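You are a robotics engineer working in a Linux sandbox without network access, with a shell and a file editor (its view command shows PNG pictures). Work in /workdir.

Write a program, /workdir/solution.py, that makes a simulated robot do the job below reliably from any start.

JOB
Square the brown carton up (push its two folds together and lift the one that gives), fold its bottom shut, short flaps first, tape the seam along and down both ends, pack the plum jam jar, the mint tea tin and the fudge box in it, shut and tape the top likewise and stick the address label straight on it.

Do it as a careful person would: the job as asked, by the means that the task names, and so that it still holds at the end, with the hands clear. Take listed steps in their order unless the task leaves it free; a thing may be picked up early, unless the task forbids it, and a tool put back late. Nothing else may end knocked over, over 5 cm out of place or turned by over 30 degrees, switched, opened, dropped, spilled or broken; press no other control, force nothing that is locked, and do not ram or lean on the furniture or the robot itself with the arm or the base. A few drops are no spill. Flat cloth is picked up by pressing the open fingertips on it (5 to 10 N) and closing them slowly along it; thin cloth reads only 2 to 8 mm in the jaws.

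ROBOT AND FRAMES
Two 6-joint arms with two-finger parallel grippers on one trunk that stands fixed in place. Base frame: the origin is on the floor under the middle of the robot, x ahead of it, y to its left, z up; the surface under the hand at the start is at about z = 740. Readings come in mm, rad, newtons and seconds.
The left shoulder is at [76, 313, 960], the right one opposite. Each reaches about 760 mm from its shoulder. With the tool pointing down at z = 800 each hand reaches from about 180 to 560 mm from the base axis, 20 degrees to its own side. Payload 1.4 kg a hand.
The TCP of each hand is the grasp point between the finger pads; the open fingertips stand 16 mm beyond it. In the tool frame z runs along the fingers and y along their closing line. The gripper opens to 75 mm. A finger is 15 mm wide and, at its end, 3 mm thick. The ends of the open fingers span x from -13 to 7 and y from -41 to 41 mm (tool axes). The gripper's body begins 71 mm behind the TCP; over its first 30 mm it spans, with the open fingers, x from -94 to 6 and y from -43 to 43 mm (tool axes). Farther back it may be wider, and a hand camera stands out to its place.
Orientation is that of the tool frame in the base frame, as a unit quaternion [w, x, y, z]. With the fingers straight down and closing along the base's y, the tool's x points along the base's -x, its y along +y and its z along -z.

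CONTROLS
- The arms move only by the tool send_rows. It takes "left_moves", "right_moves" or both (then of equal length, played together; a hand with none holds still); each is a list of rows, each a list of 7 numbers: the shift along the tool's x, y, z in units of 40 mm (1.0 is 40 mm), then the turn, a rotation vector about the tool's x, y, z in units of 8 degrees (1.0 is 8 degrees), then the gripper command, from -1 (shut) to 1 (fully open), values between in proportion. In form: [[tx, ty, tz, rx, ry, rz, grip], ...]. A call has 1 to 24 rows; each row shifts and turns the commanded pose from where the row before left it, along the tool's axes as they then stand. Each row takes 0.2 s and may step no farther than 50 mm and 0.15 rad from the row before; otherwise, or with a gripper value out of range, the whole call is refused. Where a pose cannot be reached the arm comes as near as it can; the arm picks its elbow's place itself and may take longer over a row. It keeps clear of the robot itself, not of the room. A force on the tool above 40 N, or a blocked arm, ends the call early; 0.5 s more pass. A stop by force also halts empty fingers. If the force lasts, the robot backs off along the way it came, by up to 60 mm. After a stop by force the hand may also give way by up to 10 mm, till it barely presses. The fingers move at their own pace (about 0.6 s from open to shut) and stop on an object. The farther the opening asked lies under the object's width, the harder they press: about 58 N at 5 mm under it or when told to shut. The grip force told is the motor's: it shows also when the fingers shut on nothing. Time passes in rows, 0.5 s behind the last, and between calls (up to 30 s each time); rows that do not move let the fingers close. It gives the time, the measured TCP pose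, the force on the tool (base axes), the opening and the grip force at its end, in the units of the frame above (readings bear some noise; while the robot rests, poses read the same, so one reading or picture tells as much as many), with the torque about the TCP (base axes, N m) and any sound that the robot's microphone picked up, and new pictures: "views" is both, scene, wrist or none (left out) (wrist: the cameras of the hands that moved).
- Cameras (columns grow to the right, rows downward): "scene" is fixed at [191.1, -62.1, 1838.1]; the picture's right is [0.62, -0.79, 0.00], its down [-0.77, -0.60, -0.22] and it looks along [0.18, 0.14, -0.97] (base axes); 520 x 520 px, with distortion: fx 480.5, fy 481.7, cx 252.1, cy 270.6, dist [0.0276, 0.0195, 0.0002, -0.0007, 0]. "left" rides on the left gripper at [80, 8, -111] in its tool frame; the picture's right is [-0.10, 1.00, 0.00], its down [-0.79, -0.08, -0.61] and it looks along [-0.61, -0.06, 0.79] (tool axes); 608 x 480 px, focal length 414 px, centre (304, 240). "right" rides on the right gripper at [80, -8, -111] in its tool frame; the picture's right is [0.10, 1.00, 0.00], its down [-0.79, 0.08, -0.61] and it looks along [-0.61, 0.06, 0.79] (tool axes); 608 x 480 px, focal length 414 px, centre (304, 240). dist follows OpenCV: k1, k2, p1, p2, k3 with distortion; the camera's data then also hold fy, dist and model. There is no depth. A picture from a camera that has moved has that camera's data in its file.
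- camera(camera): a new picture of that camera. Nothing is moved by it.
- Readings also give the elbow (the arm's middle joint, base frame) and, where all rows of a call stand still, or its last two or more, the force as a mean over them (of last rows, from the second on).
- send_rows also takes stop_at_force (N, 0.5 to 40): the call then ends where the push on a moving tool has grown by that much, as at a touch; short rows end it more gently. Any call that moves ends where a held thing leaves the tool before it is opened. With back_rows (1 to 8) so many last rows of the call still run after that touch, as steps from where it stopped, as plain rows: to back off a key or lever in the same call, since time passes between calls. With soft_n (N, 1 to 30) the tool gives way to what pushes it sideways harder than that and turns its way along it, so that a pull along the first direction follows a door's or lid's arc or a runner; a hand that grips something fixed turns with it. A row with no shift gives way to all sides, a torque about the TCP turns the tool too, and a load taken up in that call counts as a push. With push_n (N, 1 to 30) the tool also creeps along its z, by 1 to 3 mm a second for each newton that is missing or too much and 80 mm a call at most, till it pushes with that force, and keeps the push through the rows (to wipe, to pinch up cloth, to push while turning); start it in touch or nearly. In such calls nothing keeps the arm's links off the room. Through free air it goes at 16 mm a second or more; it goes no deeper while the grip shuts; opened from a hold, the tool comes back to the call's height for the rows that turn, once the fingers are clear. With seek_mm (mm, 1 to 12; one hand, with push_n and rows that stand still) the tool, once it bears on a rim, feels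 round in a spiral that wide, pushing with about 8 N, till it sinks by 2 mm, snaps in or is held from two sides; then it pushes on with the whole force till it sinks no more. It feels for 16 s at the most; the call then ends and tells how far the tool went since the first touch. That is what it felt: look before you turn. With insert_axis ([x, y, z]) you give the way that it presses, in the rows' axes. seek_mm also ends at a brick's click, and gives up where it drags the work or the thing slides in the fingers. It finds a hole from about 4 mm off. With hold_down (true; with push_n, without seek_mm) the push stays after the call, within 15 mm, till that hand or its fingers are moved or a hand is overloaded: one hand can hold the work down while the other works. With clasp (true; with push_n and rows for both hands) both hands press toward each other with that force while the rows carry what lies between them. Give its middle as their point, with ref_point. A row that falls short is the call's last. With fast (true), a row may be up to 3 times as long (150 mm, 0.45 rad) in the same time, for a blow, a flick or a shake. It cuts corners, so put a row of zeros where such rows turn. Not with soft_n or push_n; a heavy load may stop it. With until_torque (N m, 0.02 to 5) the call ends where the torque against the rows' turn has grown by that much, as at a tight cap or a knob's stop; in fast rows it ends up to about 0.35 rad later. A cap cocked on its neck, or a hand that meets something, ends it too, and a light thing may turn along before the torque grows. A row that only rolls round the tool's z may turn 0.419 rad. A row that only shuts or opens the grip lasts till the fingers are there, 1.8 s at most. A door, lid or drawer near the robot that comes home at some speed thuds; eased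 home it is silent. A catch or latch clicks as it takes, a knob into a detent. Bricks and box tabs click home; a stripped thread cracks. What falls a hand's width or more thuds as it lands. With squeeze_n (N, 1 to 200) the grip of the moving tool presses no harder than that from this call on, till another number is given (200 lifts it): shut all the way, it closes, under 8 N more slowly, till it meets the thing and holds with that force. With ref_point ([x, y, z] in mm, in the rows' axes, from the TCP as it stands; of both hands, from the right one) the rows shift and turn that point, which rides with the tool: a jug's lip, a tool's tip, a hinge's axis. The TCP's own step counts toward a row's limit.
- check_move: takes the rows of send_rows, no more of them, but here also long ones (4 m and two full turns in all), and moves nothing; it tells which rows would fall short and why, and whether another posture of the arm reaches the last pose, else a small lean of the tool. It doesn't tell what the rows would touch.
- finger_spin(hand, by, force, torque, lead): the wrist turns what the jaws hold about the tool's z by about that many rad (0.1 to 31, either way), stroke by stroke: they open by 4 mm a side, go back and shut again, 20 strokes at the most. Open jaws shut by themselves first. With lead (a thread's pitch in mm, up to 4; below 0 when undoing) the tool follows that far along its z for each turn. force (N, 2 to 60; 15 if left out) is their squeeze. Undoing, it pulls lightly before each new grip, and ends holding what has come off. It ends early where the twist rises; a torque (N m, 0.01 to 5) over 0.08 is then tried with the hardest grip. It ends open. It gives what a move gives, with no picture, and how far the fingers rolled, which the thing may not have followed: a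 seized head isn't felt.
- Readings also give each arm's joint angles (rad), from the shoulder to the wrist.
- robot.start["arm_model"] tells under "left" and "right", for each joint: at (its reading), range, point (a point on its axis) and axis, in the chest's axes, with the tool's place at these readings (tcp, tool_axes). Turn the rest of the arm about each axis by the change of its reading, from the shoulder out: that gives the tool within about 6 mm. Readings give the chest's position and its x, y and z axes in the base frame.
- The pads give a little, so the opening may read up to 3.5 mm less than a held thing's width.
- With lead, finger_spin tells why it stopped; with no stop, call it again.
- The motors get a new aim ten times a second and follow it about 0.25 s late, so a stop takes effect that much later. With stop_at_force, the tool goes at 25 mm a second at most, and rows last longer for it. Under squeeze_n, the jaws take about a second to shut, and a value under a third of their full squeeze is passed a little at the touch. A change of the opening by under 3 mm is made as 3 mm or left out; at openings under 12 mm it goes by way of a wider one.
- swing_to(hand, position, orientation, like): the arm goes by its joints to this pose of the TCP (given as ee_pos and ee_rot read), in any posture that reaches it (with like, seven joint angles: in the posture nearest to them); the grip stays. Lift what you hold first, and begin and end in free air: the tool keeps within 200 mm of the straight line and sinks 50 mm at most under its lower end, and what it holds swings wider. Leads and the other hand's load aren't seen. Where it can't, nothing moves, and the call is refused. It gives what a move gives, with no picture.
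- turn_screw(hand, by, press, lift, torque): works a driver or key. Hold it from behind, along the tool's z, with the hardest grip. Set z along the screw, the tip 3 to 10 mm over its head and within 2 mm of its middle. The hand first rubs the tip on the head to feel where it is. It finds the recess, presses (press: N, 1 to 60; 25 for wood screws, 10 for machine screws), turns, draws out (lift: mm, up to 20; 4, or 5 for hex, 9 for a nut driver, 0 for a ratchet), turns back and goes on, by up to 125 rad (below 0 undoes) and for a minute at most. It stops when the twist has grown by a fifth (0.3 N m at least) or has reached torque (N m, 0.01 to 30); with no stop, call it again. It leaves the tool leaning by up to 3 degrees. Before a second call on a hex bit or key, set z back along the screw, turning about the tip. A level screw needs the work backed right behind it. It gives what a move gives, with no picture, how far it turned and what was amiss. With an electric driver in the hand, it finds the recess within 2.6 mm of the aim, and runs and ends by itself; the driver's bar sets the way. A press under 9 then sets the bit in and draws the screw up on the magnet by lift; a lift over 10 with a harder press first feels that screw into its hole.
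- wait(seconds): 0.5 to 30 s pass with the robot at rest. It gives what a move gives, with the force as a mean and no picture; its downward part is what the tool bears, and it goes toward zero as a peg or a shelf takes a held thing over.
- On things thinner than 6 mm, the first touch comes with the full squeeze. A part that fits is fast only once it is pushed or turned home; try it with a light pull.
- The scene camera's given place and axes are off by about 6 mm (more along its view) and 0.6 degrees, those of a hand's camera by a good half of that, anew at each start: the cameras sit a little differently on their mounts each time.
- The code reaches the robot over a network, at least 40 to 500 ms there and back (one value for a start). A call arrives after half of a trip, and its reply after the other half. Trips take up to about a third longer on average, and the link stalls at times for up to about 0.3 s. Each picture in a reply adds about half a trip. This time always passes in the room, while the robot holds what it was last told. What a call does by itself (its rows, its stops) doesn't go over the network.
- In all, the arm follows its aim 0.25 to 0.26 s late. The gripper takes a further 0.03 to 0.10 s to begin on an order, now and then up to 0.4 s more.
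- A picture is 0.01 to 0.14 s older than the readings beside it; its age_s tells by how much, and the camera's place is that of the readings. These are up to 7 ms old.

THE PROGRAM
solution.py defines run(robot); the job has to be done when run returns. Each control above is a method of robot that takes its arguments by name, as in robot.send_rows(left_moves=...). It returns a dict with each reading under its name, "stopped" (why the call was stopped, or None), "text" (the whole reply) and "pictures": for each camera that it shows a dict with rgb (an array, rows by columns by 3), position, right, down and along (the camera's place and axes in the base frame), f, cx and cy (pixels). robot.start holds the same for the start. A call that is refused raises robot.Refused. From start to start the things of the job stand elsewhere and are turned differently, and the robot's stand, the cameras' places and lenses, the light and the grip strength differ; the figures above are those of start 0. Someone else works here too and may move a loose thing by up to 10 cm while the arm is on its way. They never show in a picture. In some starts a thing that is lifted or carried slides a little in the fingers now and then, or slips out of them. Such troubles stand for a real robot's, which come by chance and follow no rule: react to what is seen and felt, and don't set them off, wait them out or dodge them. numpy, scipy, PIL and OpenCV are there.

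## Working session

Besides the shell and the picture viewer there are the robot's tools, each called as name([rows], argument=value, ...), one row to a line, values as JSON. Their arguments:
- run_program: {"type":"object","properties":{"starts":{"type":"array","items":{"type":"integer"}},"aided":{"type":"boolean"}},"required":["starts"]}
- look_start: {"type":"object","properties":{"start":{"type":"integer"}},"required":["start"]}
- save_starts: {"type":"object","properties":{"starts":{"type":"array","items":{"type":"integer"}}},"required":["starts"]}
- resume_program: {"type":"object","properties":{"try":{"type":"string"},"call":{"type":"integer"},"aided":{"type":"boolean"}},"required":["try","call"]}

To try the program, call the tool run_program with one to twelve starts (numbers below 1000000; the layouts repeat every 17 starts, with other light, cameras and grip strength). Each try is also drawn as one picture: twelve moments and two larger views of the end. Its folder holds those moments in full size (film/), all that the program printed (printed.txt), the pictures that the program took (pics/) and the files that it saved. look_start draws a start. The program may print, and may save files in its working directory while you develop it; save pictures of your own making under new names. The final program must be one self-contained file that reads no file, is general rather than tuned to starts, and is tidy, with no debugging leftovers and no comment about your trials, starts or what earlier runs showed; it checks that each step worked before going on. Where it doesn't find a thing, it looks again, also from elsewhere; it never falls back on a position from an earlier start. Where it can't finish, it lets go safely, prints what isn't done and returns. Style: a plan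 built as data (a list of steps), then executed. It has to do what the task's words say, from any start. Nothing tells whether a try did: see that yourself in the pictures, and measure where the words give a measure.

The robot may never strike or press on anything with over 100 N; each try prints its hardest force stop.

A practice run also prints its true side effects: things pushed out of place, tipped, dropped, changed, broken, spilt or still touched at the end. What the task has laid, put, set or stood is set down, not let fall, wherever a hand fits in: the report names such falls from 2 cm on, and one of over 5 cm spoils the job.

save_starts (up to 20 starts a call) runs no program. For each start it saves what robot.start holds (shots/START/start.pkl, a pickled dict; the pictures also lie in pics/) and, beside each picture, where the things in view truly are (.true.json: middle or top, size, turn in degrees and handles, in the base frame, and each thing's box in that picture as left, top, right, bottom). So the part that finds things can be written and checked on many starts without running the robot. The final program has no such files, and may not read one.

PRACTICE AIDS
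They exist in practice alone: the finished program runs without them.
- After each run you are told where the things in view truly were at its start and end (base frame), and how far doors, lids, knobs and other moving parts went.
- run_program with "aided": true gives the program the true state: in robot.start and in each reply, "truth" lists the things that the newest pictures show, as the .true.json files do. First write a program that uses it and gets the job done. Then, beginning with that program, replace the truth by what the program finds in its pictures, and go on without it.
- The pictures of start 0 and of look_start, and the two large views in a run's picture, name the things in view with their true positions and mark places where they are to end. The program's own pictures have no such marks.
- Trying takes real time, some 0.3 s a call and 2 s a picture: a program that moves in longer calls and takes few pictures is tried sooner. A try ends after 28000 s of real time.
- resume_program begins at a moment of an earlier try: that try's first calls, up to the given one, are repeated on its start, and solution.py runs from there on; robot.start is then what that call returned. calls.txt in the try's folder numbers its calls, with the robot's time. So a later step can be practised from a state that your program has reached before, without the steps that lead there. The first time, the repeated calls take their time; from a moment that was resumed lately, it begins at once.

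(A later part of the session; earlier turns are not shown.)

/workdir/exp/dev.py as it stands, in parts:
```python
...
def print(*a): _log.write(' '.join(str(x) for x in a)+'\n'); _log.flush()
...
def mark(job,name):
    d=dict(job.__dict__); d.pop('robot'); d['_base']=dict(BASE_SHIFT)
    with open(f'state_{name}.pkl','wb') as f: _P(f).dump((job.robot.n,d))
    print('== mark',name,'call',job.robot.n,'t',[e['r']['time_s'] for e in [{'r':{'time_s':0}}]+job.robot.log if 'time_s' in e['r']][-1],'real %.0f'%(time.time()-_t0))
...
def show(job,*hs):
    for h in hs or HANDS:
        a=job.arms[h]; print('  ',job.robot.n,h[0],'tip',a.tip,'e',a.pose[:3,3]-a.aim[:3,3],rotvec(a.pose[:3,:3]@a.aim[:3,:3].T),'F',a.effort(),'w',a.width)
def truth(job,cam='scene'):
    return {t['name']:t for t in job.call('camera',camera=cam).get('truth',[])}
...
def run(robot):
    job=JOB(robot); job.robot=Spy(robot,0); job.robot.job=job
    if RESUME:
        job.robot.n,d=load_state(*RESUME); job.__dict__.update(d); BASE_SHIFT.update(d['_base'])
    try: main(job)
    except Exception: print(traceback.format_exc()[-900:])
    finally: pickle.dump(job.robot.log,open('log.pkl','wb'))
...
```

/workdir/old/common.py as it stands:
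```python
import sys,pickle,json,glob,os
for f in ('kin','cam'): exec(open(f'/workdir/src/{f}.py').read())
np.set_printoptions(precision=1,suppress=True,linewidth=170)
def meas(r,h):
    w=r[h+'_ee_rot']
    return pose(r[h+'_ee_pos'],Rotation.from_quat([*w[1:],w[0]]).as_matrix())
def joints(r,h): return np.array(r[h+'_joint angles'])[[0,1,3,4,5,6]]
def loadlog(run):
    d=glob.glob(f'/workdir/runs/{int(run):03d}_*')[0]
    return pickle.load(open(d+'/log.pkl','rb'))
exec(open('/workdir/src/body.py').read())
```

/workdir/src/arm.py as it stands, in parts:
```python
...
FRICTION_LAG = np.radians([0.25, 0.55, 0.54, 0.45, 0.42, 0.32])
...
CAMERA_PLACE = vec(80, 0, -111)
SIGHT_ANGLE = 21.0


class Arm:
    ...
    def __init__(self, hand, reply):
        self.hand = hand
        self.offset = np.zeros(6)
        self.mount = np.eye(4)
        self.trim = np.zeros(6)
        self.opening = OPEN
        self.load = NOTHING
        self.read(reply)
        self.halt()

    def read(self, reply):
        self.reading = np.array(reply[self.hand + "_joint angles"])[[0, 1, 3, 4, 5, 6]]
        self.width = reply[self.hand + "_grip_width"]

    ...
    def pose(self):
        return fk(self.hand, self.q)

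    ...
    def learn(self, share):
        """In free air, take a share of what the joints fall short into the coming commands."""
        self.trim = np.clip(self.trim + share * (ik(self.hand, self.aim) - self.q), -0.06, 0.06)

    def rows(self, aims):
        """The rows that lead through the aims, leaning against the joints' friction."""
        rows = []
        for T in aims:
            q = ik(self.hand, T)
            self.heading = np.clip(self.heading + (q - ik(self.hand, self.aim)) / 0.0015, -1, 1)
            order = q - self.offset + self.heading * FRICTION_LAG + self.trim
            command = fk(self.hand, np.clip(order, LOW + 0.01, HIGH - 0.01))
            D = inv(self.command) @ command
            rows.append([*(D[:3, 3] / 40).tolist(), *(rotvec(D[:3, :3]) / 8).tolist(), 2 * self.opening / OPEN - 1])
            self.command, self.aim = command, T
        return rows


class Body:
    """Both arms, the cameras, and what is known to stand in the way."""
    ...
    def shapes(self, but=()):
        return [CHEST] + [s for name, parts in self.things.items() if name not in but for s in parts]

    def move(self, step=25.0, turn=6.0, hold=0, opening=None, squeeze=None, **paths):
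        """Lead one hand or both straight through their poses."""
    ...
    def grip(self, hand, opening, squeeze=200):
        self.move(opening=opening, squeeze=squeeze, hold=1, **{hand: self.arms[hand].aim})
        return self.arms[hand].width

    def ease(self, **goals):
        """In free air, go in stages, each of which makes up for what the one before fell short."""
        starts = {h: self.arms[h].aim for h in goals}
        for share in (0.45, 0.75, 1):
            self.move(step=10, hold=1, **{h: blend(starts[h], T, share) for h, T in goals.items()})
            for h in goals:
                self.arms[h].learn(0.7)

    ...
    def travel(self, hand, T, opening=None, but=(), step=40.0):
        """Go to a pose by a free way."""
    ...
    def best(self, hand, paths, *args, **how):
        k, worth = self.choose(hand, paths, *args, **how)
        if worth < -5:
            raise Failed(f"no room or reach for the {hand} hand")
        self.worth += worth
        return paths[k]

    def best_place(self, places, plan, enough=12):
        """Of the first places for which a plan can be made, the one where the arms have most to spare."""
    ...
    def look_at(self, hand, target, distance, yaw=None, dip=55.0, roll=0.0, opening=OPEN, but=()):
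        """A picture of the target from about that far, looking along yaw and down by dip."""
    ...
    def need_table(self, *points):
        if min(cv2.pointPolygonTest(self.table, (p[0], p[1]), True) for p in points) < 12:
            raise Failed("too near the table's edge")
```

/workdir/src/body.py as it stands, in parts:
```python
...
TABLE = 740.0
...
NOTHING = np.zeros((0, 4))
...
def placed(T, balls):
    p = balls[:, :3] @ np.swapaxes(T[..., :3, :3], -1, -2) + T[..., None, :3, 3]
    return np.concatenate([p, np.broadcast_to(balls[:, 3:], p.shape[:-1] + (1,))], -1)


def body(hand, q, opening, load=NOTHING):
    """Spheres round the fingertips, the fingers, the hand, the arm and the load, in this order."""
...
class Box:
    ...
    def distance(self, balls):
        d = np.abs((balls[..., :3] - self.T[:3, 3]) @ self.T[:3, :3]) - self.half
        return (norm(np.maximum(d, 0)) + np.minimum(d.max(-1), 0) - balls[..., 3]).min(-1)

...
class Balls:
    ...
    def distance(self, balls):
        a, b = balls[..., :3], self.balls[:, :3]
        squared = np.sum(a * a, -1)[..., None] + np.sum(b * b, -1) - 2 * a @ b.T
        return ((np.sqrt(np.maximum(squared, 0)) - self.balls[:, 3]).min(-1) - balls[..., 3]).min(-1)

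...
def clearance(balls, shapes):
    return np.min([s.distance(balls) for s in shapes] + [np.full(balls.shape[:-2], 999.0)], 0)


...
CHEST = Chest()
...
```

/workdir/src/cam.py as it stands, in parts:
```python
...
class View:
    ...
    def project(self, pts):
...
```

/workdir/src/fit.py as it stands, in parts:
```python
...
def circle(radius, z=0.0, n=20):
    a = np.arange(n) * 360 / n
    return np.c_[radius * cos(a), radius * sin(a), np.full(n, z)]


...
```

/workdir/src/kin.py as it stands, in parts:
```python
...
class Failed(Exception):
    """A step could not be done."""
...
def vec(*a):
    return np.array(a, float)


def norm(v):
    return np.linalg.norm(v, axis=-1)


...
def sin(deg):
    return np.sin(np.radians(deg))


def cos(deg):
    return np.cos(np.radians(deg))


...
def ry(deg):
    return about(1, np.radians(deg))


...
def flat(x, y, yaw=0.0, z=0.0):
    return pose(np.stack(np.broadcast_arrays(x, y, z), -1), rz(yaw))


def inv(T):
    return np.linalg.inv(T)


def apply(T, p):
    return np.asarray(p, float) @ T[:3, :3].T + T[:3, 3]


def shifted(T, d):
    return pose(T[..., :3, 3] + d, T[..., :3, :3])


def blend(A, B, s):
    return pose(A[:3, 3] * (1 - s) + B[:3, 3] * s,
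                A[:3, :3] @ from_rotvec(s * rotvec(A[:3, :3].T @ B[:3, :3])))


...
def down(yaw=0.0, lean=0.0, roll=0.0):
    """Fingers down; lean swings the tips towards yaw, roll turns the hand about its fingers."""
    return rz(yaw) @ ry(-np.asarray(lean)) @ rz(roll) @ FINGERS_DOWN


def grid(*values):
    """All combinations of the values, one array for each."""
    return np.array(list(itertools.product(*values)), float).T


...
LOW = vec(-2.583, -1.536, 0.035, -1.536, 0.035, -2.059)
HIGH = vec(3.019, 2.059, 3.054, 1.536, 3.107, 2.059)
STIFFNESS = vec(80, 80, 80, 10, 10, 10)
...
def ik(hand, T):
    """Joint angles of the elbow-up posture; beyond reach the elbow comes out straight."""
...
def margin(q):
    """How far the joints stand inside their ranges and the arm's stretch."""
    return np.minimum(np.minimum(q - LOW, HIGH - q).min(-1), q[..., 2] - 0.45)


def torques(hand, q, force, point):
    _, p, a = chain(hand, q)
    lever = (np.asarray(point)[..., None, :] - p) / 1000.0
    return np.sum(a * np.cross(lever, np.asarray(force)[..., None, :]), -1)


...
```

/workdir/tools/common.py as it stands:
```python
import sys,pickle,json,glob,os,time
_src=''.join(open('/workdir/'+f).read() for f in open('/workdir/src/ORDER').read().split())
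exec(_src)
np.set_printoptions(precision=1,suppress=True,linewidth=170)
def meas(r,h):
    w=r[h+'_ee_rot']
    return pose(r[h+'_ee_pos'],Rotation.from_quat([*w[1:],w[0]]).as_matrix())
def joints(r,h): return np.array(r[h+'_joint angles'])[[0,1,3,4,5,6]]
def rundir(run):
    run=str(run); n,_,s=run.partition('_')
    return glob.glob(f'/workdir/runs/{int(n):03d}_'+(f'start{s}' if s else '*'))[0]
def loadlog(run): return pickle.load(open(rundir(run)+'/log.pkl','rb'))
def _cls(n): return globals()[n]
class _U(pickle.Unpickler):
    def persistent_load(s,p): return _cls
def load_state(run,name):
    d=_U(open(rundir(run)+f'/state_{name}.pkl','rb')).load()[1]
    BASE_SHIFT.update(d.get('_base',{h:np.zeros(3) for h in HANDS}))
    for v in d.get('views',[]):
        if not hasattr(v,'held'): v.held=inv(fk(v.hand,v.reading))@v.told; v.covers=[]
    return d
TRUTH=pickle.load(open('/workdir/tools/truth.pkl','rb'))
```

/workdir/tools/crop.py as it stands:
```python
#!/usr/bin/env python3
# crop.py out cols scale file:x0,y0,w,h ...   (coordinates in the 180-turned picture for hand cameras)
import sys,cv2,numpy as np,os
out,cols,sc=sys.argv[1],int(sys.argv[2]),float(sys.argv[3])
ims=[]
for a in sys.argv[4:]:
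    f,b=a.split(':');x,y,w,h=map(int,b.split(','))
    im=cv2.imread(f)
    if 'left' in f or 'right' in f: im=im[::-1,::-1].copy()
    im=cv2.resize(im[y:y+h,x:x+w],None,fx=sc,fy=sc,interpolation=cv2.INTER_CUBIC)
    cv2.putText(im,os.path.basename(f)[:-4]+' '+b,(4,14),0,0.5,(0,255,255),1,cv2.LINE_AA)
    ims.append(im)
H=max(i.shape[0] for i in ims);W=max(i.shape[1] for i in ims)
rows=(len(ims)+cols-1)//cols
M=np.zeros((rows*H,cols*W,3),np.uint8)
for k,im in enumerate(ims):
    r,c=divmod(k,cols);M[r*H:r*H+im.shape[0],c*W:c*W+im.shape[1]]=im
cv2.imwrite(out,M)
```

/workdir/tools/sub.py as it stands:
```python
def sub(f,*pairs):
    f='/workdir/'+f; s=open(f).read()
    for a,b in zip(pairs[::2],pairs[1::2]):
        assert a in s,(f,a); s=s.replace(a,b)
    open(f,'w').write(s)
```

View /tmp/m.png

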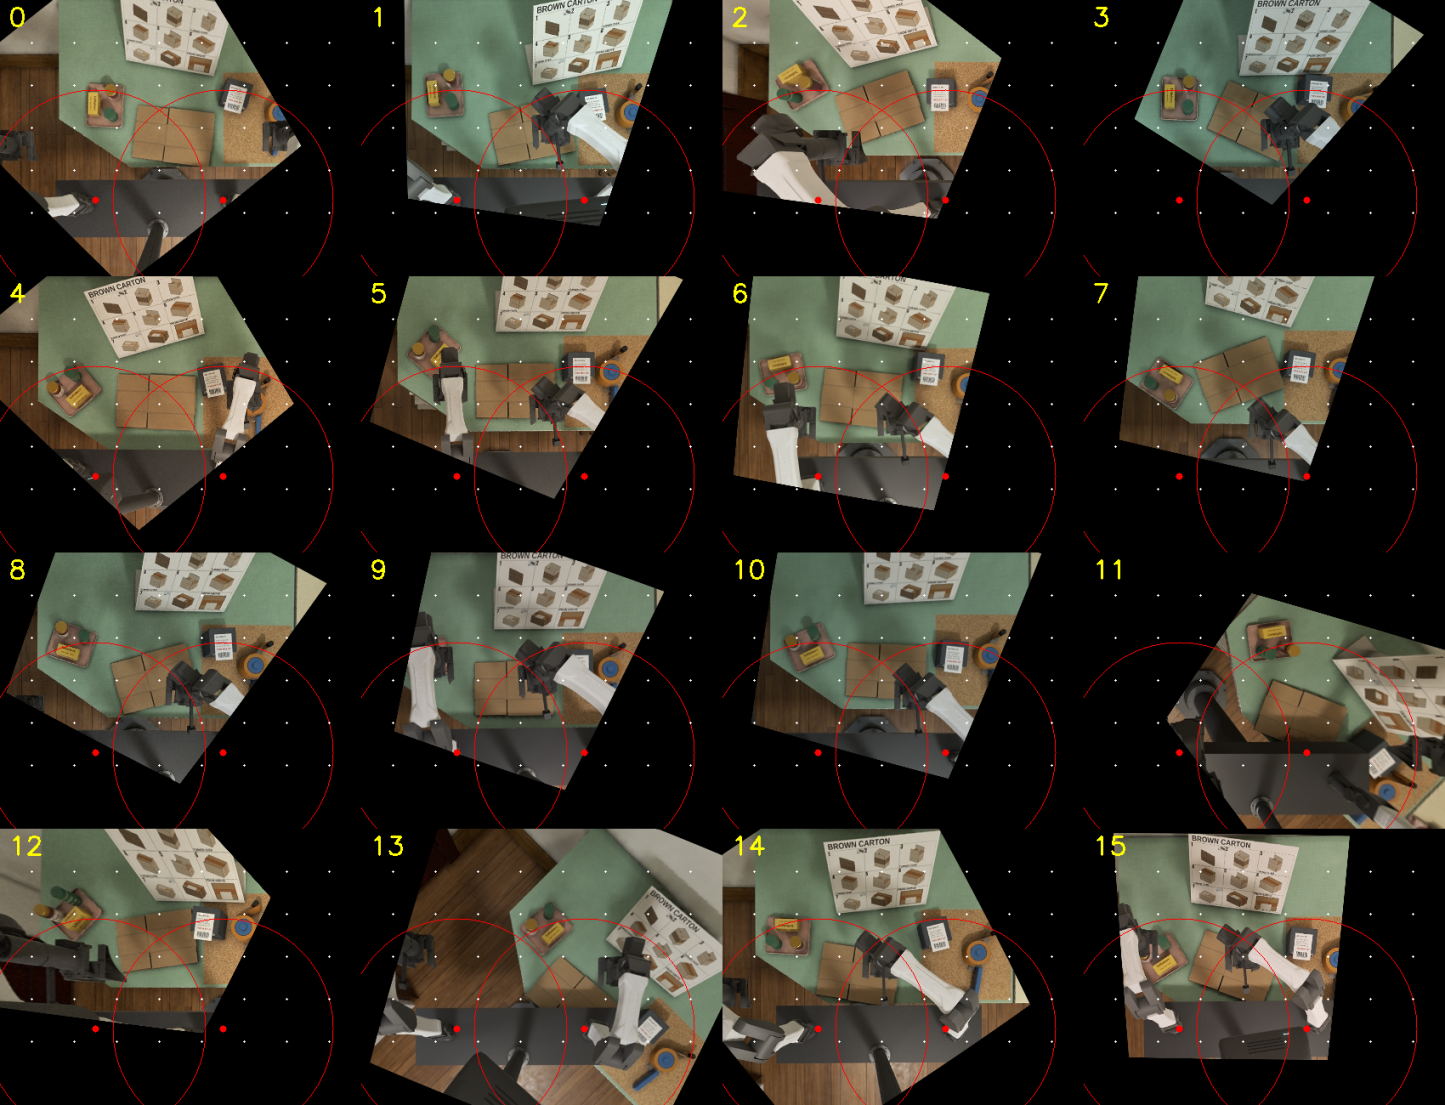

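```bash
cd /workdir && cat > /tmp/t1.py <<'E'
exec(open('/workdir/tools/common.py').read())
ROLLER=vec(229,-41.5,0)
def gunpose(Bx,x,z,al):
    R=np.column_stack([vec(-cos(al),0,-sin(al)),vec(-sin(al),0,cos(al)),Y]); 
    R[:,2]=np.cross(R[:,0],R[:,1])
    return Bx@pose(vec(x,0,z)-R@ROLLER,R)
def path(Bx,a0=80,a1=30,a2=65):
    return np.array([gunpose(Bx,*k) for k in ((-150,-45,a0),(-122,-45,a0),(-122,0,a0),(-110,12,a0-10),(-60,12,60),(20,12,45),(110,12,a1),(122,0,a1),(122,-45,a1),(128,-50,a2))])
for flip in (180,0):
  res=[]
  for lean in (-20,0,15,30,45):
    G=pose((42,0,-8),down(0,lean,flip))
    for psi in range(0,360,10):
      for x in range(330,540,30):
        for y in range(-120,181,30):
            m=min(margin(ik('right',path(flat(x,y,psi,top))@G)).min() for top in (920,848))
            res.append((m,lean,psi,x,y))
  res.sort(reverse=True)
  print(flip,[(round(r[0],2),)+r[1:] for r in res[:5]])
  if flip:
    for lean in (0,15,30,45):
      print('lean',lean)
      for x in range(330,540,30):
        print(x,' '.join('%3d@%3d'%((lambda r:(100*r[0],r[2]))(max(r for r in res if r[1]==lean and r[3]==x and r[4]==y))) for y in range(-120,181,30)))
E
python3 /tmp/t1.py
```

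```text
180 [(np.float64(0.77), 15, 150, 420, 120), (np.float64(0.77), 15, 140, 480, 60), (np.float64(0.76), 15, 160, 330, 180), (np.float64(0.76), 15, 140, 480, 90), (np.float64(0.73), 15, 150, 390, 180)]
lean 0
330  16@120  17@120  23@130  31@130  36@130  41@130  46@130  49@140  51@140  54@140  59@150
360  21@120  27@120  29@120  32@120  38@130  47@130  48@130  49@130  54@140  57@140  61@140
390  26@110  29@120  37@120  42@120  46@120  47@130  50@130  52@130  57@140  61@140  62@140
420  37@110  38@110  40@110  46@120  48@120  49@120  53@130  55@130  58@130  66@140  62@140
450  39@110  46@110  47@110  48@120  50@120  52@120  57@130  59@130  61@130  68@140  59@140
480  47@100  48@110  49@110  50@120  54@120  55@120  59@130  64@130  59@140  70@140  58@150
510  49@100  52@110  52@110  53@110  58@120  60@120  62@130  70@130  61@140  72@140  50@140
lean 15
330  33@140  38@140  40@140  47@150  53@150  55@150  57@150  58@150  64@160  71@160  76@160
360  38@130  43@140  48@140  49@140  55@150  60@150  64@150  65@150  66@150  68@160  72@160
390  46@130  46@130  55@140  57@140  57@140  57@140  63@150  70@150  72@150  72@150  73@150
420  54@130  54@130  53@130  59@140  64@140  64@140  64@140  69@150  76@150  72@150  59@150
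450  54@130  61@130  60@130  59@130  64@140  71@140  70@140  70@140  69@140  52@150  35@150
480  58@120  60@130  67@130  65@130  64@130  71@140  76@140  75@140  68@140  40@140 -20@210
510  64@120  62@120  67@130  72@130  70@130  71@140  66@140  57@140  45@140  28@140 -20@210
lean 30
330  30@160  34@160  38@160  41@160  47@170  56@170  59@170  55@170  52@160  52@160  33@160
360  35@150  37@150  46@160  49@160  51@160  53@160  55@160  56@160  47@160  37@150  -6@160
390  44@150  45@150  47@150  53@160  59@160  60@160  50@160  50@150  51@150  35@150 -20@220
420  45@140  54@150  55@150  55@150  55@150  56@150  54@150  43@150  26@150  -7@150 -20@220
450  53@140  53@150  57@150  53@150  50@140  50@140  50@140  39@140 -20@210 -20@220 -20@220
480  61@140  59@140  58@140  56@140  50@140  42@140  30@140  11@140 -20@210 -20@220 -20@220
510  56@130  54@130  52@130  51@130  50@130  20@130 -20@210 -20@210 -20@210 -20@220 -20@220
lean 45
330  32@160  33@160  34@160  35@160  36@160  37@160  32@160   9@160 -20@220 -20@230 -20@230
360  33@160  36@160  37@160  38@160  35@150  36@150  29@150 -20@220 -20@220 -20@230 -20@230
390  36@150  37@150  37@150  38@150  33@150  19@150 -15@150 -20@220 -20@220 -20@220 -20@230
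420  36@140  36@140  36@140  36@140  32@140 -20@210 -20@210 -20@220 -20@220 -20@220 -20@230
450  36@130  35@130  18@140   5@140 -20@200 -20@210 -20@210 -20@220 -20@220 -20@220 -20@230
480  25@130  21@130  13@130 -20@200 -20@200 -20@210 -20@210 -20@210 -20@220 -20@220 -20@220
510 -20@190 -20@190 -20@200 -20@200 -20@200 -20@210 -20@210 -20@210 -20@220 -20@220 -20@220
0 [(np.float64(-0.19), 30, 180, 420, -30), (np.float64(-0.21), 15, 190, 360, -90), (np.float64(-0.21), 30, 190, 360, 30), (np.float64(-0.21), 45, 230, 450, 180), (np.float64(-0.21), 45, 230, 420, 180)]
```

```bash
cd /workdir && cat > /tmp/t1.py <<'E'
exec(open('/workdir/tools/common.py').read())
ROLLER=vec(229,-41.5,0)
def gunpose(Bx,x,z,al):
    R=np.column_stack([vec(-cos(al),0,-sin(al)),vec(-sin(al),0,cos(al)),Y]); 
    R[:,2]=np.cross(R[:,0],R[:,1])
    return Bx@pose(vec(x,0,z)-R@ROLLER,R)
def path(Bx,a0=80,a1=30,a2=65):
    return np.array([gunpose(Bx,*k) for k in ((-150,-45,a0),(-122,-45,a0),(-122,0,a0),(-110,12,a0-10),(-60,12,60),(20,12,45),(110,12,a1),(122,0,a1),(122,-45,a1),(128,-50,a2))])
for lean in (-15,0,15):
  for psi in (90,105,120):
    G=pose((42,0,-8),down(0,lean,180))
    print('lean',lean,'psi',psi)
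    for x in range(380,540,50):
        o=[]
        for y in range(-100,151,50):
            q=np.vstack([ik('right',path(flat(x,y,psi,top))@G) for top in (920,848)])
            j=np.minimum(q-LOW,HIGH-q).min(0).argmin()
            o.append('%3d j%d c%3d'%(100*margin(q).min(),j,CHEST.distance(body('right',q,22)).min()))
        print(x,' | '.join(o))
E
python3 /tmp/t1.py
```

```text
lean -15 psi 90
380 -36 j3 c-17 | -38 j3 c-18 | -38 j3 c-18 | -36 j3 c-17 | -34 j3 c-14 | -29 j3 c-11
430 -27 j3 c 13 | -26 j3 c 15 | -25 j3 c 16 | -23 j3 c -5 | -20 j3 c -4 | -20 j3 c -4
480 -18 j3 c 56 | -16 j3 c 51 | -20 j3 c -5 | -20 j3 c -4 | -20 j3 c -2 | -20 j3 c -1
530  -7 j3 c 60 |  -6 j3 c 35 | -20 j3 c  0 | -20 j3 c -2 | -20 j3 c -1 | -20 j3 c  0
lean -15 psi 105
380 -30 j3 c-14 | -27 j3 c-14 | -24 j3 c-15 | -20 j3 c-15 | -20 j3 c-14 | -20 j3 c-11
430 -20 j3 c-12 | -18 j3 c-13 | -15 j3 c-13 | -11 j3 c-13 | -20 j3 c-12 | -20 j3 c -9
480 -10 j3 c  3 |  -8 j3 c  5 |  -5 j3 c  6 |  -1 j3 c  8 | -20 j3 c -3 | -20 j3 c -2
530   0 j3 c 43 |   2 j3 c 45 |   5 j3 c 48 | -20 j3 c -4 | -20 j3 c -2 | -20 j3 c -1
lean -15 psi 120
380 -26 j3 c-12 | -21 j3 c-12 | -17 j3 c-12 | -12 j3 c-12 |  -6 j3 c-12 |   0 j3 c-12
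430 -16 j3 c-11 | -12 j3 c-11 |  -8 j3 c-11 |  -3 j3 c-11 |   2 j3 c-11 | -16 j3 c-11
480  -6 j3 c-10 |  -2 j3 c-10 |   1 j3 c-10 |   6 j3 c-10 |  12 j3 c-11 | -20 j3 c-10
530   1 j3 c  3 |   8 j3 c  5 |  12 j3 c  7 |  17 j3 c  9 |  23 j3 c 11 | -20 j2 c -3
lean 0 psi 90
380   9 j2 c 22 |  15 j2 c 23 | -20 j2 c 13 | -20 j2 c 13 | -20 j4 c 13 | -20 j4 c 13
430  24 j2 c 41 |  12 j2 c 43 | -20 j2 c 13 | -20 j2 c 13 | -20 j2 c 13 | -20 j2 c 13
480  42 j2 c 64 | -20 j2 c 13 | -20 j2 c 13 | -20 j2 c 13 | -20 j2 c 13 | -20 j2 c 13
530  13 j3 c 51 | -20 j2 c 17 | -20 j2 c 14 | -20 j2 c 13 | -20 j2 c 13 | -20 j2 c 13
lean 0 psi 105
380  19 j2 c 22 |  23 j2 c 22 |  30 j2 c 22 | -20 j2 c 22 | -20 j2 c 13 | -20 j2 c 13
430  36 j2 c 22 |  41 j2 c 22 |  46 j3 c 22 | -20 j2 c 13 | -20 j2 c 13 | -20 j2 c 13
480  47 j3 c 29 |  48 j3 c 30 |  28 j3 c 31 | -20 j2 c 13 | -20 j2 c 13 | -20 j2 c 13
530  52 j3 c 57 |  54 j3 c 59 | -20 j2 c 43 | -20 j2 c 13 | -20 j2 c 13 | -20 j2 c 13
lean 0 psi 120
380  26 j3 c -7 |  36 j2 c -7 |  43 j2 c -7 |  47 j3 c -7 |  27 j3 c -7 | -20 j2 c -8
430  28 j3 c 22 |  41 j3 c 22 |  48 j3 c 22 |  51 j3 c 22 |  18 j3 c 22 | -20 j2 c 13
480  32 j3 c 22 |  45 j3 c 22 |  54 j3 c 22 |  57 j3 c 22 |  -6 j2 c 22 | -20 j2 c 13
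530  37 j3 c 25 |  50 j3 c 26 |  62 j3 c 27 |  53 j3 c 27 | -20 j2 c 25 | -20 j2 c 13
lean 15 psi 90
380 -20 j4 c 48 | -20 j4 c 39 | -20 j4 c 25 | -20 j4 c 13 | -20 j3 c  2 | -20 j3 c -6
430 -20 j4 c 50 | -20 j4 c 36 | -20 j4 c 36 | -20 j4 c 35 | -20 j4 c 35 | -20 j4 c 32
480 -20 j2 c 34 | -20 j2 c 33 | -20 j4 c 33 | -20 j4 c 33 | -20 j4 c 33 | -20 j4 c 33
530 -20 j2 c 32 | -20 j2 c 32 | -20 j2 c 32 | -20 j2 c 32 | -20 j4 c 32 | -20 j4 c 32
lean 15 psi 105
380  22 j4 c  4 |  21 j4 c  4 | -20 j4 c  4 | -20 j4 c -4 | -20 j4 c-11 | -20 j4 c-17
430  31 j4 c 52 |  29 j4 c 52 | -20 j2 c 33 | -20 j2 c 33 | -20 j2 c 30 | -20 j2 c 22
480  39 j4 c 72 |  13 j4 c 67 | -20 j2 c 32 | -20 j2 c 31 | -20 j2 c 31 | -20 j2 c 31
530  48 j4 c 78 | -20 j2 c 54 | -20 j2 c 31 | -20 j2 c 30 | -20 j2 c 30 | -20 j2 c 30
lean 15 psi 120
380  35 j4 c-12 |  34 j4 c-12 |  33 j4 c-12 |  13 j4 c-12 | -20 j2 c-13 | -20 j2 c-17
430  46 j4 c 14 |  44 j4 c 14 |  42 j4 c 14 |   9 j4 c 14 | -20 j2 c 11 | -20 j2 c  5
480  57 j4 c 48 |  54 j4 c 48 |  51 j4 c 48 | -20 j2 c 48 | -20 j2 c 30 | -20 j2 c 30
530  67 j4 c 59 |  63 j4 c 61 |  51 j4 c 62 | -20 j2 c 45 | -20 j2 c 30 | -20 j2 c 29
```

```bash
cd /workdir && cat > src/gun.py <<'E'

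# ---------------------------------------------------------------- the tape gun

# The gun's frame: origin in the handle's middle, x towards the roll, y to its upper side, z up as it lies.
ROLL, ROLLER = vec(119.5, 22.5, 0), vec(229, -41.5, 0)
ROLL_RADIUS, ROLLER_RADIUS, GUN_LEVEL = 55.0, 12.5, TABLE + 29
GUN_WEIGHT, GUN_MIDDLE = 3.0, vec(110, 0, -5)
GUN_BALLS = np.array([(x, 0, 0, 14) for x in range(-48, 60, 20)]
                     + [(*(ROLL + p), 15) for z in (-14, 14) for p in circle(40, z, 10)]
                     + [(*(ROLLER + (x, y, z)), 12) for x, y in ((0, 0), (-8, 18), (-35, 12), (-65, 16)) for z in (-17, 17)])
TAPING_GRASP = pose((42, 0, -6), down(0, 10, 180))
SHIFTING_GRASPS = pose((42, 0, -6), down(0, np.arange(-10, 41, 10)))


def lying_gun(place):
    return flat(*place, GUN_LEVEL)


def pick_and_place(starts, ends, lift):
    """Hand poses for moving a thing: before the grasp, at it, lifted, over the goal, at it, and withdrawn."""
    return np.stack([starts @ pose(-60 * Z), starts, shifted(starts, lift * Z), shifted(ends, lift * Z), ends,
                     ends @ pose(-60 * Z)], -3)


def plan_gun_shift(job, start, goal):
    A, B = lying_gun(start), lying_gun(goal)
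    way = np.vstack([placed(blend(A, B, s), GUN_BALLS) for s in np.linspace(0.25, 1, 4)])
    if clearance(way, job.shapes(("gun", "table"))) < 12:
        raise Failed("no room for the tape gun")
    job.need_table(*apply(B, [ROLL + 30 * X, ROLL - 50 * Y, ROLL - 50 * X, ROLLER]))
    return job.best("right", pick_and_place(A @ SHIFTING_GRASPS, B @ SHIFTING_GRASPS, 14), 55, but=("gun", "arm"), touching=("table",))


def plan_gun_grasp(job, place):
    T = lying_gun(place) @ TAPING_GRASP
    return job.best("right", np.array([[T @ pose(-60 * Z), T, shifted(T, 110 * Z)]]), 55, but=("gun", "arm"), touching=("table",))


def gun_spot(job, home):
    """A place near the gun's own where it can be taken the other way round, as taping needs."""
    dx, dy, yaw = grid(range(-60, 101, 20), range(-120, 61, 20), range(20, 91, 10))
    spots = home + np.c_[dx, dy, yaw]
    grasps = lying_gun(spots.T) @ TAPING_GRASP
    cost = norm((spots - home) * (1, 1, 2)) / 400 - np.minimum(margin(ik("right", grasps)), 0.3) / 0.15
    return job.best_place(spots[np.argsort(cost)][:300], lambda spot: (plan_gun_grasp(job, spot), plan_gun_shift(job, home, spot)), 6)


def take_handle(job, above, T):
    job.travel("right", above, 55)
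    job.ease(right=T)
    if not 15 < job.grip("right", 0) < 27:
        job.grip("right", 55)
        job.move(right=above)
        raise Failed("the fingers missed the tape gun's handle")
    job.arms["right"].weight = GUN_WEIGHT, apply(inv(T) @ lying_gun(job.gun), GUN_MIDDLE)


def leave_handle(job, T, place):
    job.move(step=8, hold=1, right=T)
    job.arms["right"].weight, job.arms["right"].load = UNLOADED, NOTHING
    job.move(hold=1, right=T)
    job.grip("right", 55)
    job.move(right=T @ pose(-60 * Z))
    job.gun, job.things["gun"] = place, [Balls(placed(lying_gun(place), GUN_BALLS))]


def shift_gun(job, goal):
    path = plan_gun_shift(job, job.gun, goal)
    take_handle(job, *path[:2])
    job.move(step=12, turn=5, right=path[2:4])
    leave_handle(job, path[4], goal)


def take_gun(job):
    path = plan_gun_grasp(job, job.gun)
    take_handle(job, *path[:2])
    del job.things["gun"]
    job.arms["right"].load = placed(inv(TAPING_GRASP), GUN_BALLS)
    job.move(step=15, hold=1, right=path[2])


def gun_at(seam, x, z, steep):
    """The gun with its roller at x along the seam and z over it, and its handle raised by steep."""
    R = ry(-np.asarray(steep, float)) @ np.column_stack([-X, Z, Y])
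    return seam @ pose(np.stack(np.broadcast_arrays(x, 0, z), -1) - R @ ROLLER, R)
E
cat > /tmp/s.py <<'E'
exec(open('/workdir/tools/sub.py').read())
sub('src/arm.py','''SIGHT_ANGLE = 21.0
''','''SIGHT_ANGLE = 21.0
UNLOADED = 0.0, np.zeros(3)
''','''        self.load = NOTHING
        self.read''','''        self.load, self.weight = NOTHING, UNLOADED
        self.read''','''            order = q - self.offset + self.heading * FRICTION_LAG + self.trim
''','''            sag = torques(self.hand, q, self.weight[0] * Z, apply(T, self.weight[1])) / STIFFNESS
            order = q - self.offset + self.heading * FRICTION_LAG + self.trim + sag
''','''        self.trim = np.clip(self.trim + share * (ik(self.hand, self.aim) - self.q), -0.06, 0.06)''',
'''        short = ik(self.hand, self.aim) - self.q
        if np.abs(short).max() < 0.06:
            self.trim = np.clip(self.trim + share * short, -0.06, 0.06)''')
sub('exp/dev.py','''BASE_SHIFT.update(d['_base'])
''','''BASE_SHIFT.update(d['_base'])
        for a in job.arms.values(): a.__dict__.setdefault('weight',UNLOADED)
''')
E
python3 /tmp/s.py; cat src/ORDER; echo "src/gun.py" >> src/ORDER; python3 - <<'E'
exec(open('/workdir/tools/common.py').read())
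for a in (0,30,90):
    G=gun_at(np.eye(4),0,0,a); print(a,G[:3,0],G[:3,1],G[:3,3],np.linalg.det(G[:3,:3]))
E
cat >> exp/aid.py <<'E'
def true_gun(job,cam='right'):
    if globals().get('DRY'): return job.gun
    t=truth(job,cam).get('blue tape gun'); print('   gun',t and {k:v for k,v in t.items() if k not in('name','size')})
    return t and vec(*t['handles'][0][:2],t['yaw'])
TABLE10=np.array([(265,-700),(265,190),(500,600),(1000,600),(1000,-700)],'f4')
E
cat > exp/g1.py <<'E'
RESUME=('19','survey')
def main(job):
    job.worth=0; job.table=TABLE10; job.things['carton']=job.carton.shapes()
    job.gun=job.gun_home=vec(380,-511,1); job.things['gun']=[Balls(placed(lying_gun(job.gun),GUN_BALLS))]
    spot=gun_spot(job,job.gun); print('# spot',spot)
    if globals().get('DRY'): Body.grip=lambda *a:20
    shift_gun(job,spot); job.gun=true_gun(job); mark(job,'shifted')
    take_gun(job); show(job,'right'); true_gun(job); print(apply(job.arms['right'].pose@inv(TAPING_GRASP),[(0,0,0),(93.5,16,0)]))
    seam=flat(450,20,135,750)
    for z,st in ((150,45),):
        job.travel('right',gun_at(seam,0,z,st)@TAPING_GRASP); show(job,'right')
        G=job.arms['right'].pose@inv(TAPING_GRASP); print(apply(G,[(0,0,0),(93.5,16,0)]),job.arms['right'].trim*57)
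        for yaw,dip,d in ((-135,15,230),(-45,30,260),(-90,10,230)):
            if not globals().get('DRY'):
                try: job.look_at('left',apply(G,ROLLER-30*X),d,yaw,dip)
                except Failed as e: print(e)
        true_gun(job,'scene')
    mark(job,'held')
E
tools/b exp/g1.py 10
```

```text
src/kin.py src/cam.py src/body.py src/arm.py src/calib.py src/fit.py src/carton.py src/survey.py src/square.py
0 [-1.  0.  0.] [0. 0. 1.] [229.    0.   41.5] 1.0
30 [-0.9  0.  -0.5] [-0.5  0.   0.9] [177.6   0.  150.4] 1.0
90 [-0.  0. -1.] [-1.  0.  0.] [-41.5   0.  229. ] 1.0
resume 019_start10 call 66
# spot [ 360. -531.   41.]
```

resume_program(try="019_start10", call=66, aided=true)

```text
start 10: the program ran to its end; ended at 139 s after 28 calls; force stops 0; side effects: pk gun is still touched; picture: runs/030_start10/film.png
truly, at the start (base frame, mm): brown carton middle [449.0, 54.0, 742.0], turned -93.0 degrees; plum jam jar middle [568.0, 406.0, 778.0], turned -66.0 degrees; brown carton inside top [404.0, 57.0, 818.0], turned -93.0 degrees; mint tea tin middle [611.0, 310.0, 779.0], turned -66.0 degrees; fudge box middle [513.0, 320.0, 764.0], turned -64.0 degrees; address label middle [485.0, -311.0, 815.0], turned -96.0 degrees; brown carton back bottom flap middle [352.0, -91.0, 751.0], turned to 0.0 degrees (shut 90.0, open 0.0); brown carton back wall middle [441.0, -95.0, 751.0], turned to 178.0 degrees (shut 90.0, open 0.0); brown carton front bottom flap middle [360.0, 59.0, 742.0], turned to 0.0 degrees (shut 90.0, open 0.0); brown carton left bottom flap middle [366.0, 94.0, 748.0], turned to 0.0 degrees (shut 90.0, open 0.0); brown carton left wall middle [451.0, 89.0, 748.0], turned to 2.0 degrees (shut 90.0,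 open 0.0); brown carton back top flap middle [530.0, -100.0, 751.0], turned to 0.0 degrees (shut 90.0, open 0.0); brown carton front top flap middle [538.0, 50.0, 742.0], turned to 0.0 degrees (shut 90.0, open 0.0); brown carton left top flap middle [536.0, 85.0, 748.0], turned to 0.0 degrees (shut 90.0, open 0.0); label feeder middle [511.0, -314.0, 777.0], turned -96.0 degrees
truly, at the end (base frame, mm): plum jam jar middle [568.0, 406.0, 778.0], turned -66.0 degrees; mint tea tin middle [611.0, 310.0, 779.0], turned -66.0 degrees; fudge box middle [513.0, 320.0, 764.0], turned -64.0 degrees; address label middle [485.0, -311.0, 815.0], turned -96.0 degrees; blue tape gun middle [395.0, 74.0, 999.0], turned -40.0 degrees; brown carton left wall middle [451.0, 89.0, 748.0], turned to 2.0 degrees (shut 90.0, open 0.0); brown carton left bottom flap middle [366.0, 94.0, 748.0], turned to 0.0 degrees (shut 90.0, open 0.0); brown carton left top flap middle [536.0, 85.0, 748.0], turned to 0.0 degrees (shut 90.0, open 0.0); brown carton front bottom flap middle [360.0, 59.0, 742.0], turned to 0.0 degrees (shut 90.0, open 0.0); brown carton front top flap middle [538.0, 50.0, 742.0], turned to 0.0 degrees (shut 90.0, open 0.0); gift tray middle [554.0, 339.0, 746.0], turned -66.0 degrees; brown carton back bottom flap middle [352.0, -91.0, 751.0], turned to 0.0 degrees (shut 90.0, open 0.0); brown carton back wall middle [441.0, -95.0, 751.0], turned to 178.0 degrees (shut 90.0, open 0.0); brown carton back top flap middle [530.0, -100.0, 751.0], turned to 0.0 degrees (shut 90.0, open 0.0)
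truly, parts that move: brown carton back bottom flap turns from 90 (shut) to 0 (open) degrees: 0 at the start, 0 to 0 on the way, 0 at the end; brown carton back wall turns from 90 (shut) to 0 (open) degrees: 178 at the start, 178 to 178 on the way, 178 at the end; brown carton front bottom flap turns from 90 (shut) to 0 (open) degrees: 0 at the start, 0 to 0 on the way, 0 at the end; brown carton left bottom flap turns from 90 (shut) to 0 (open) degrees: 0 at the start, 0 to 0 on the way, 0 at the end; brown carton left wall turns from 90 (shut) to 0 (open) degrees: 2 at the start, 2 to 2 on the way, 2 at the end; brown carton back top flap turns from 90 (shut) to 0 (open) degrees: 0 at the start, 0 to 0 on the way, 0 at the end; brown carton front top flap turns from 90 (shut) to 0 (open) degrees: 0 at the start, 0 to 0 on the way, 0 at the end; brown carton left top flap turns from 90 (shut) to 0 (open) degrees: 0 at the start, 0 to 0 on the way, 0 at the end
```

```bash
cd /workdir && cat $(tools/last)/out.txt $(tools/last)/trace.txt; ls $(tools/last)/pics | grep png; cat tools/mont.py
```

```text
# spot [ 360. -531.   41.]
  NOTE 75 right hand out of reach, approached as far as the arm can: row 1 (row 1: the arm can't take that pose from this posture; short by 0.0 mm and 0.052 rad
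   gun {'centre': [439.0, -454.0, 769.0], 'yaw': 40.0, 'tilt': 0, 'foot_top_z': [740.0, 798.0], 'handles': [[379.0, -528.0, 769.0]]}
== mark shifted call 77 t 104.0 real 19
   84 r tip [ 407.1 -496.   841.5] e [ -4.3   5.4 -15.2] [-0.9 -1.3 -1.2] F [-5.8  0.9  7.9] w 21.8
   gun {'centre': [435.0, -451.0, 861.0], 'yaw': 39.0, 'tilt': 3, 'foot_top_z': [825.0, 898.0], 'handles': [[373.0, -523.0, 865.0]]}
[[ 374.  -521.8  863.5]
 [ 436.8 -450.8  863.7]]
   87 r tip [ 380.7  127.1 1029. ] e [-12.1  18.4 -32.5] [-1.7 -1.2  0.6] F [10.6  6.9 -7.1] w 21.8
[[ 343.4  132.7 1057.7]
 [ 399.8   76.9 1005.7]] [ 0.6  1.6 -0.1 -1.4  0.1  0.5]
   gun {'centre': [395.0, 74.0, 999.0], 'yaw': -40.0, 'tilt': 94, 'foot_top_z': [848.0, 1149.0], 'handles': [[334.0, 128.0, 1048.0]]}
== mark held call 94 t 138.4 real 68
67 travel:607 t92 r [ 415.1 -511.2 809.2] F[0.1 0.1 0.1] w55
68 take_handle:1189 t93 r [ 416.2 -512.3 779.4] F[-0. 0.4 1.1] w55
69 take_handle:1189 t94 r [ 416.6 -511.5 765.2] F[ 0.1 0. -0.6] w55
70 take_handle:1189 t96 r [ 415.5 -510.9 762.9] F[ 0.3 -0.6 -5.7] w55
71 take_handle:1190 t96 r [ 416. -510.6 755.3] F[ 0.4 -0.3 -3.3] w22
72 shift_gun:1209 t99 r [ 400.6 -509.6 759.1] F[-1.1 0.4 -0.1] w22
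73 leave_handle:1198 t100 r [ 399.9 -509.6 756.7] F[-0.6 -1. -5.3] w22
74 leave_handle:1200 t101 r [ 399.8 -509.9 757.3] F[-0.8 -0.9 -5.5] w22
75 leave_handle:1201 t103 r [ 399.6 -510.7 758.6] F[-0.7 -0.9 -5.7] w55
76 leave_handle:1202 t104 r [ 387.4 -503.2 796.4] F[-2.5 2.2 4.9] w55
78 travel:607 t110 r [ 399.1 -499.8 828.8] F[-4.7 1.9 8.9] w55
79 travel:607 t113 r [ 408.2 -498.4 796.7] F[-5.7 0.7 6. ] w55
80 take_handle:1189 t115 r [ 415. -497.1 771.8] F[-6.2 0.7 6.1] w55
81 take_handle:1189 t116 r [ 417.7 -496. 753.3] F[-6.3 0.7 6.2] w55
82 take_handle:1189 t117 r [ 418. -494.8 748.8] F[-3.5 1.2 1. ] w55
83 take_handle:1190 t118 r [ 422. -495.1 747.3] F[-5. 1. 2.6] w22
84 take_gun:1218 t121 r [ 413. -491.1 843.9] F[-6. 0.8 7.4] w22
86 travel:607 t126 r [ 549.7 -168.4 914.9] F[-9.9 -1.9 6.6] w22
87 travel:607 t130 r [ 383.1 121.4 1023.8] F[10.4 6.3 -7.3] w22
88 travel:607 t135 l [424.4 182.2 921.1] F[ 0.4 -1. -0.6] w75
90 travel:607 t137 l [384.7 207.8 934.1] F[-0.5 0.3 0. ] w75
92 travel:607 t138 l [426.2 174. 940.1] F[ 0.1 0.2 -0.2] w75
082_right.png
095_right.png
105_right.png
111_left.png
113_left.png
115_left.png
116_scene.png
#!/usr/bin/env python3
# mont.py out cols scale files...
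import sys,cv2,numpy as np,os
out,cols,sc=sys.argv[1],int(sys.argv[2]),float(sys.argv[3])
ims=[]
for f in sys.argv[4:]:
    im=cv2.imread(f)
    if 'left' in f or 'right' in f: im=im[::-1,::-1].copy()
    im=cv2.resize(im,None,fx=sc,fy=sc,interpolation=cv2.INTER_AREA if sc<1 else cv2.INTER_CUBIC)
    cv2.putText(im,os.path.basename(f)[:-4],(4,14),0,0.5,(0,255,255),1,cv2.LINE_AA)
    ims.append(im)
H=max(i.shape[0] for i in ims);W=max(i.shape[1] for i in ims)
rows=(len(ims)+cols-1)//cols
M=np.zeros((rows*H,cols*W,3),np.uint8)
for k,im in enumerate(ims):
    r,c=divmod(k,cols);M[r*H:r*H+im.shape[0],c*W:c*W+im.shape[1]]=im
cv2.imwrite(out,M)
```

```bash
cd /workdir && python3 - <<'E'
exec(open('/workdir/tools/common.py').read())
np.set_printoptions(precision=3)
for e in loadlog(30):
    if 'order' in e and 69<e['n']<80: print(e['n'],e['order']['right'][0],joints(e['r'],'right'), e['r']['right_contact_force'])
    if e['n']==75: print(e['r']['text'][:900])
E
d=$(tools/last); tools/mont.py /tmp/m.png 3 0.9 $d/pics/{082_right,095_right,105_right,111_left,113_left,115_left}.png
```

```text
70 [-0.481  0.903  1.442  0.749  1.588 -0.513] [-0.487  0.855  1.433  0.794  1.58  -0.517] [-3.0, 0.5, 8.3]
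71 [-0.479  0.925  1.447  0.721  1.588 -0.512] [-0.483  0.876  1.429  0.782  1.587 -0.513] [-2.9, 0.7, 10.7]
72 [-0.44   0.691  1.752  0.606  1.582 -1.18 ] [-0.443  0.703  1.735  0.606  1.588 -1.171] [5.5, -2.8, 1.3]
73 [-0.44   0.743  1.761  0.564  1.582 -1.18 ] [-0.443  0.707  1.74   0.597  1.59  -1.169] [0.8, -1.3, 9.3]
74 [-0.44   0.757  1.769  0.567  1.588 -1.18 ] [-0.443  0.703  1.745  0.592  1.592 -1.169] [-1.6, -0.4, 12.3]
75 [-0.44   0.757  1.769  0.567  1.588 -1.18 ] [-0.445  0.7    1.744  0.595  1.592 -1.168] [-0.2, 0.2, 0.5]
time_s: 102.8
left_ee_pos: [428.8, 399.8, 958.3]
left_ee_rot: [0.112, -0.204, 0.943, -0.237]
left_contact_force: [-1.3, -1.7, -0.8]
left_mean force: [-1.43, -0.98, -0.38]
left_moment: [-0.05, -0.07, 0.04]
left_grip_width: 75.0
left_grip_force: 0.1
left_joint angles: [-0.48, 0.485, 0.0, 1.377, 1.178, 1.049, -0.03]
left_elbow: [186.8, 365.9, 1194.0]
right_ee_pos: [402.8, -512.1, 772.9]
right_ee_rot: [0.028, -0.353, 0.934, -0.044]
right_contact_force: [-0.2, 0.2, 0.5]
right_mean force: [0.0, -0.1, 0.7]
right_moment: [0.0, 0.04, 0.0]
right_grip_width: 54.8
right_grip_force: 0.0
right_joint angles: [-0.445, 0.7, 0.0, 1.744, 0.595, 1.592, -1.168]
right_elbow: [231.1, -382.1, 1162.1]
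right hand out of reach, approached as far as the arm can: row 1 (row 1: the arm can't take that pose from this posture; short by 0.0 mm and 0.052 rad)
right joints allow a turn about the tool's z of: [3.316, -0.87
76 [-0.44   0.612  1.689  0.77   1.588 -1.18 ] [-0.442  0.574  1.784  0.681  1.59  -1.166] [1.3, -1.5, -2.1]
78 [-0.575  0.49   1.774  0.602  1.595  0.289] [-0.571  0.422  1.864  0.508  1.604  0.295] [-2.9, 1.8, 1.1]
79 [-0.735  0.583  1.838  0.664  1.401  1.706] [-0.738  0.531  1.918  0.567  1.395  1.703] [-0.2, -0.4, 1.1]
```

View /tmp/m.png

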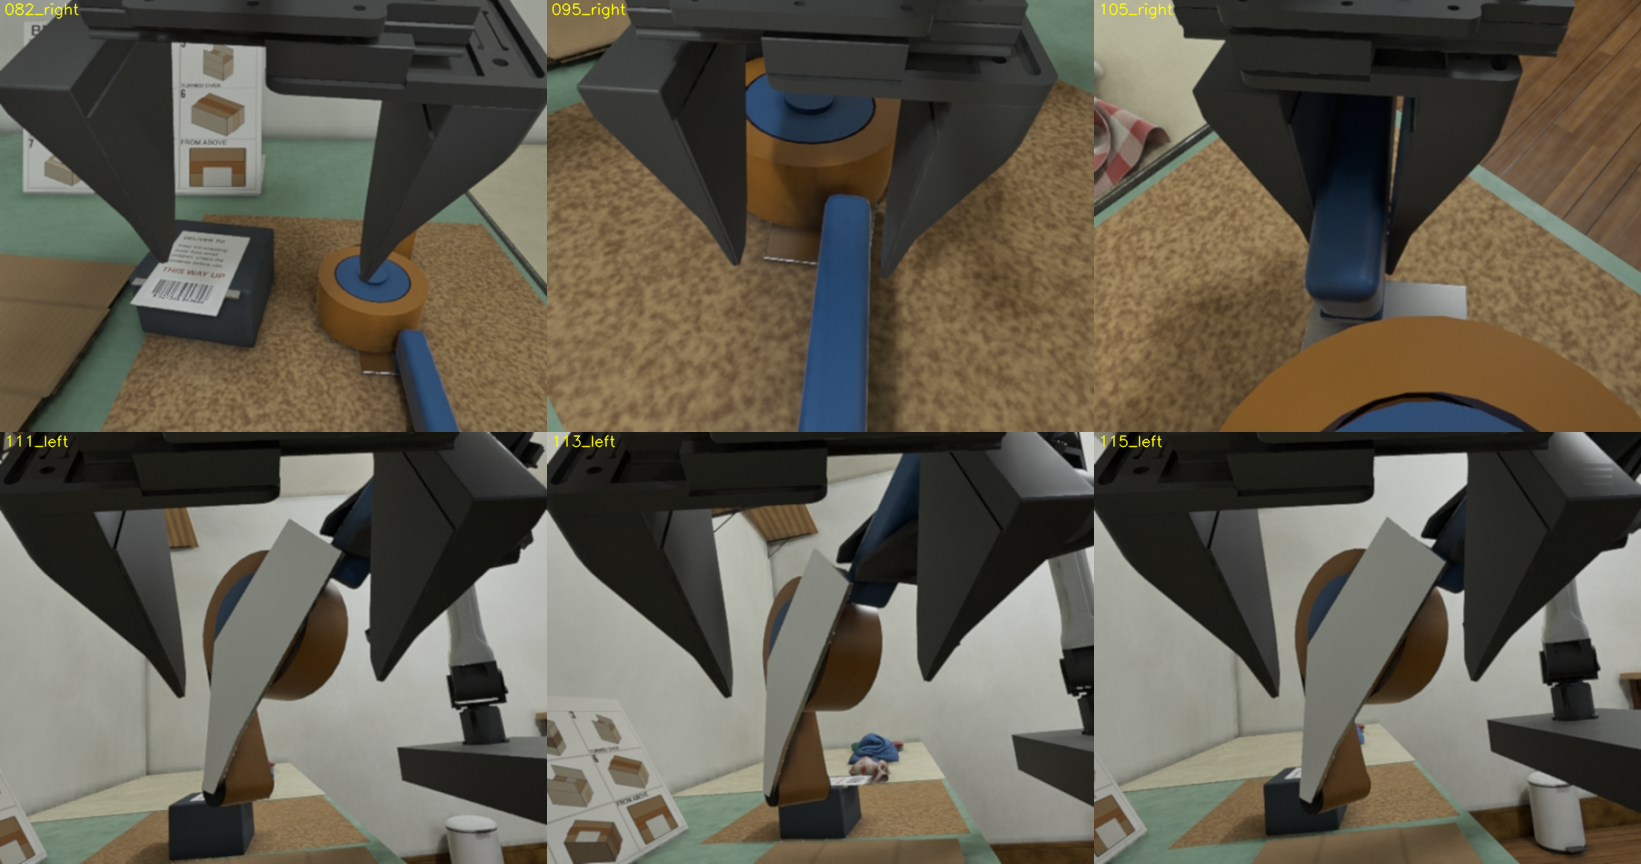

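```bash
cd /workdir && d=$(tools/last); tools/crop.py /tmp/m.png 4 3.5 $d/pics/111_left.png:200,320,120,110 $d/pics/113_left.png:215,320,120,110 $d/pics/115_left.png:205,325,120,110 runs/018_start10/pics/043_right.png:250,175,120,110; python3 - <<'E'
exec(open('/workdir/tools/common.py').read())
d=load_state(19,'survey')
G=lying_gun(vec(380,-511,1))
ims=[]
for k,v in enumerate(d['views']):
    p=v.project(apply(G,ROLLER)); 
    if 20<p[0]<590 and 20<p[1]<400: print(k,p)
E
ls runs/00[4-7]*/pics | grep png | head -70 | tr '\n' ' '
```

```text
3 [185.6 314.6]
5 [153.3 331.1]
6 [343.4 339. ]
7 [403.7 156.2]
10 [295.4 264.7]
11 [126. 116.]
12 [238.2 337. ]
19 [152.6 207.6]
000_left.png 000_right.png 000_scene.png 001_right.png 002_right.png 004_right.png 005_right.png 008_right.png 009_right.png 010_right.png 012_right.png 013_right.png 014_right.png 014_scene.png 015_right.png 015_scene.png 016_left.png 016_scene.png 017_right.png 017_scene.png 018_left.png 000_left.png 000_right.png 000_scene.png 004_left.png 007_left.png 009_left.png 012_left.png 014_left.png 017_left.png 019_left.png 022_left.png 024_left.png 027_left.png 028_right.png 000_left.png 000_right.png 000_scene.png 002_left.png 002_right.png 002_scene.png 004_right.png 004_scene.png 006_left.png 006_right.png 006_scene.png 007_scene.png 008_scene.png 009_scene.png 010_scene.png 011_scene.png 012_scene.png 013_scene.png 014_scene.png 015_scene.png 016_scene.png 019_scene.png 000_left.png 000_right.png 000_scene.png 007_left.png 007_right.png 007_scene.png 008_scene.png 009_scene.png 010_scene.png 011_scene.png 012_scene.png 013_scene.png 014_scene.png 
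```

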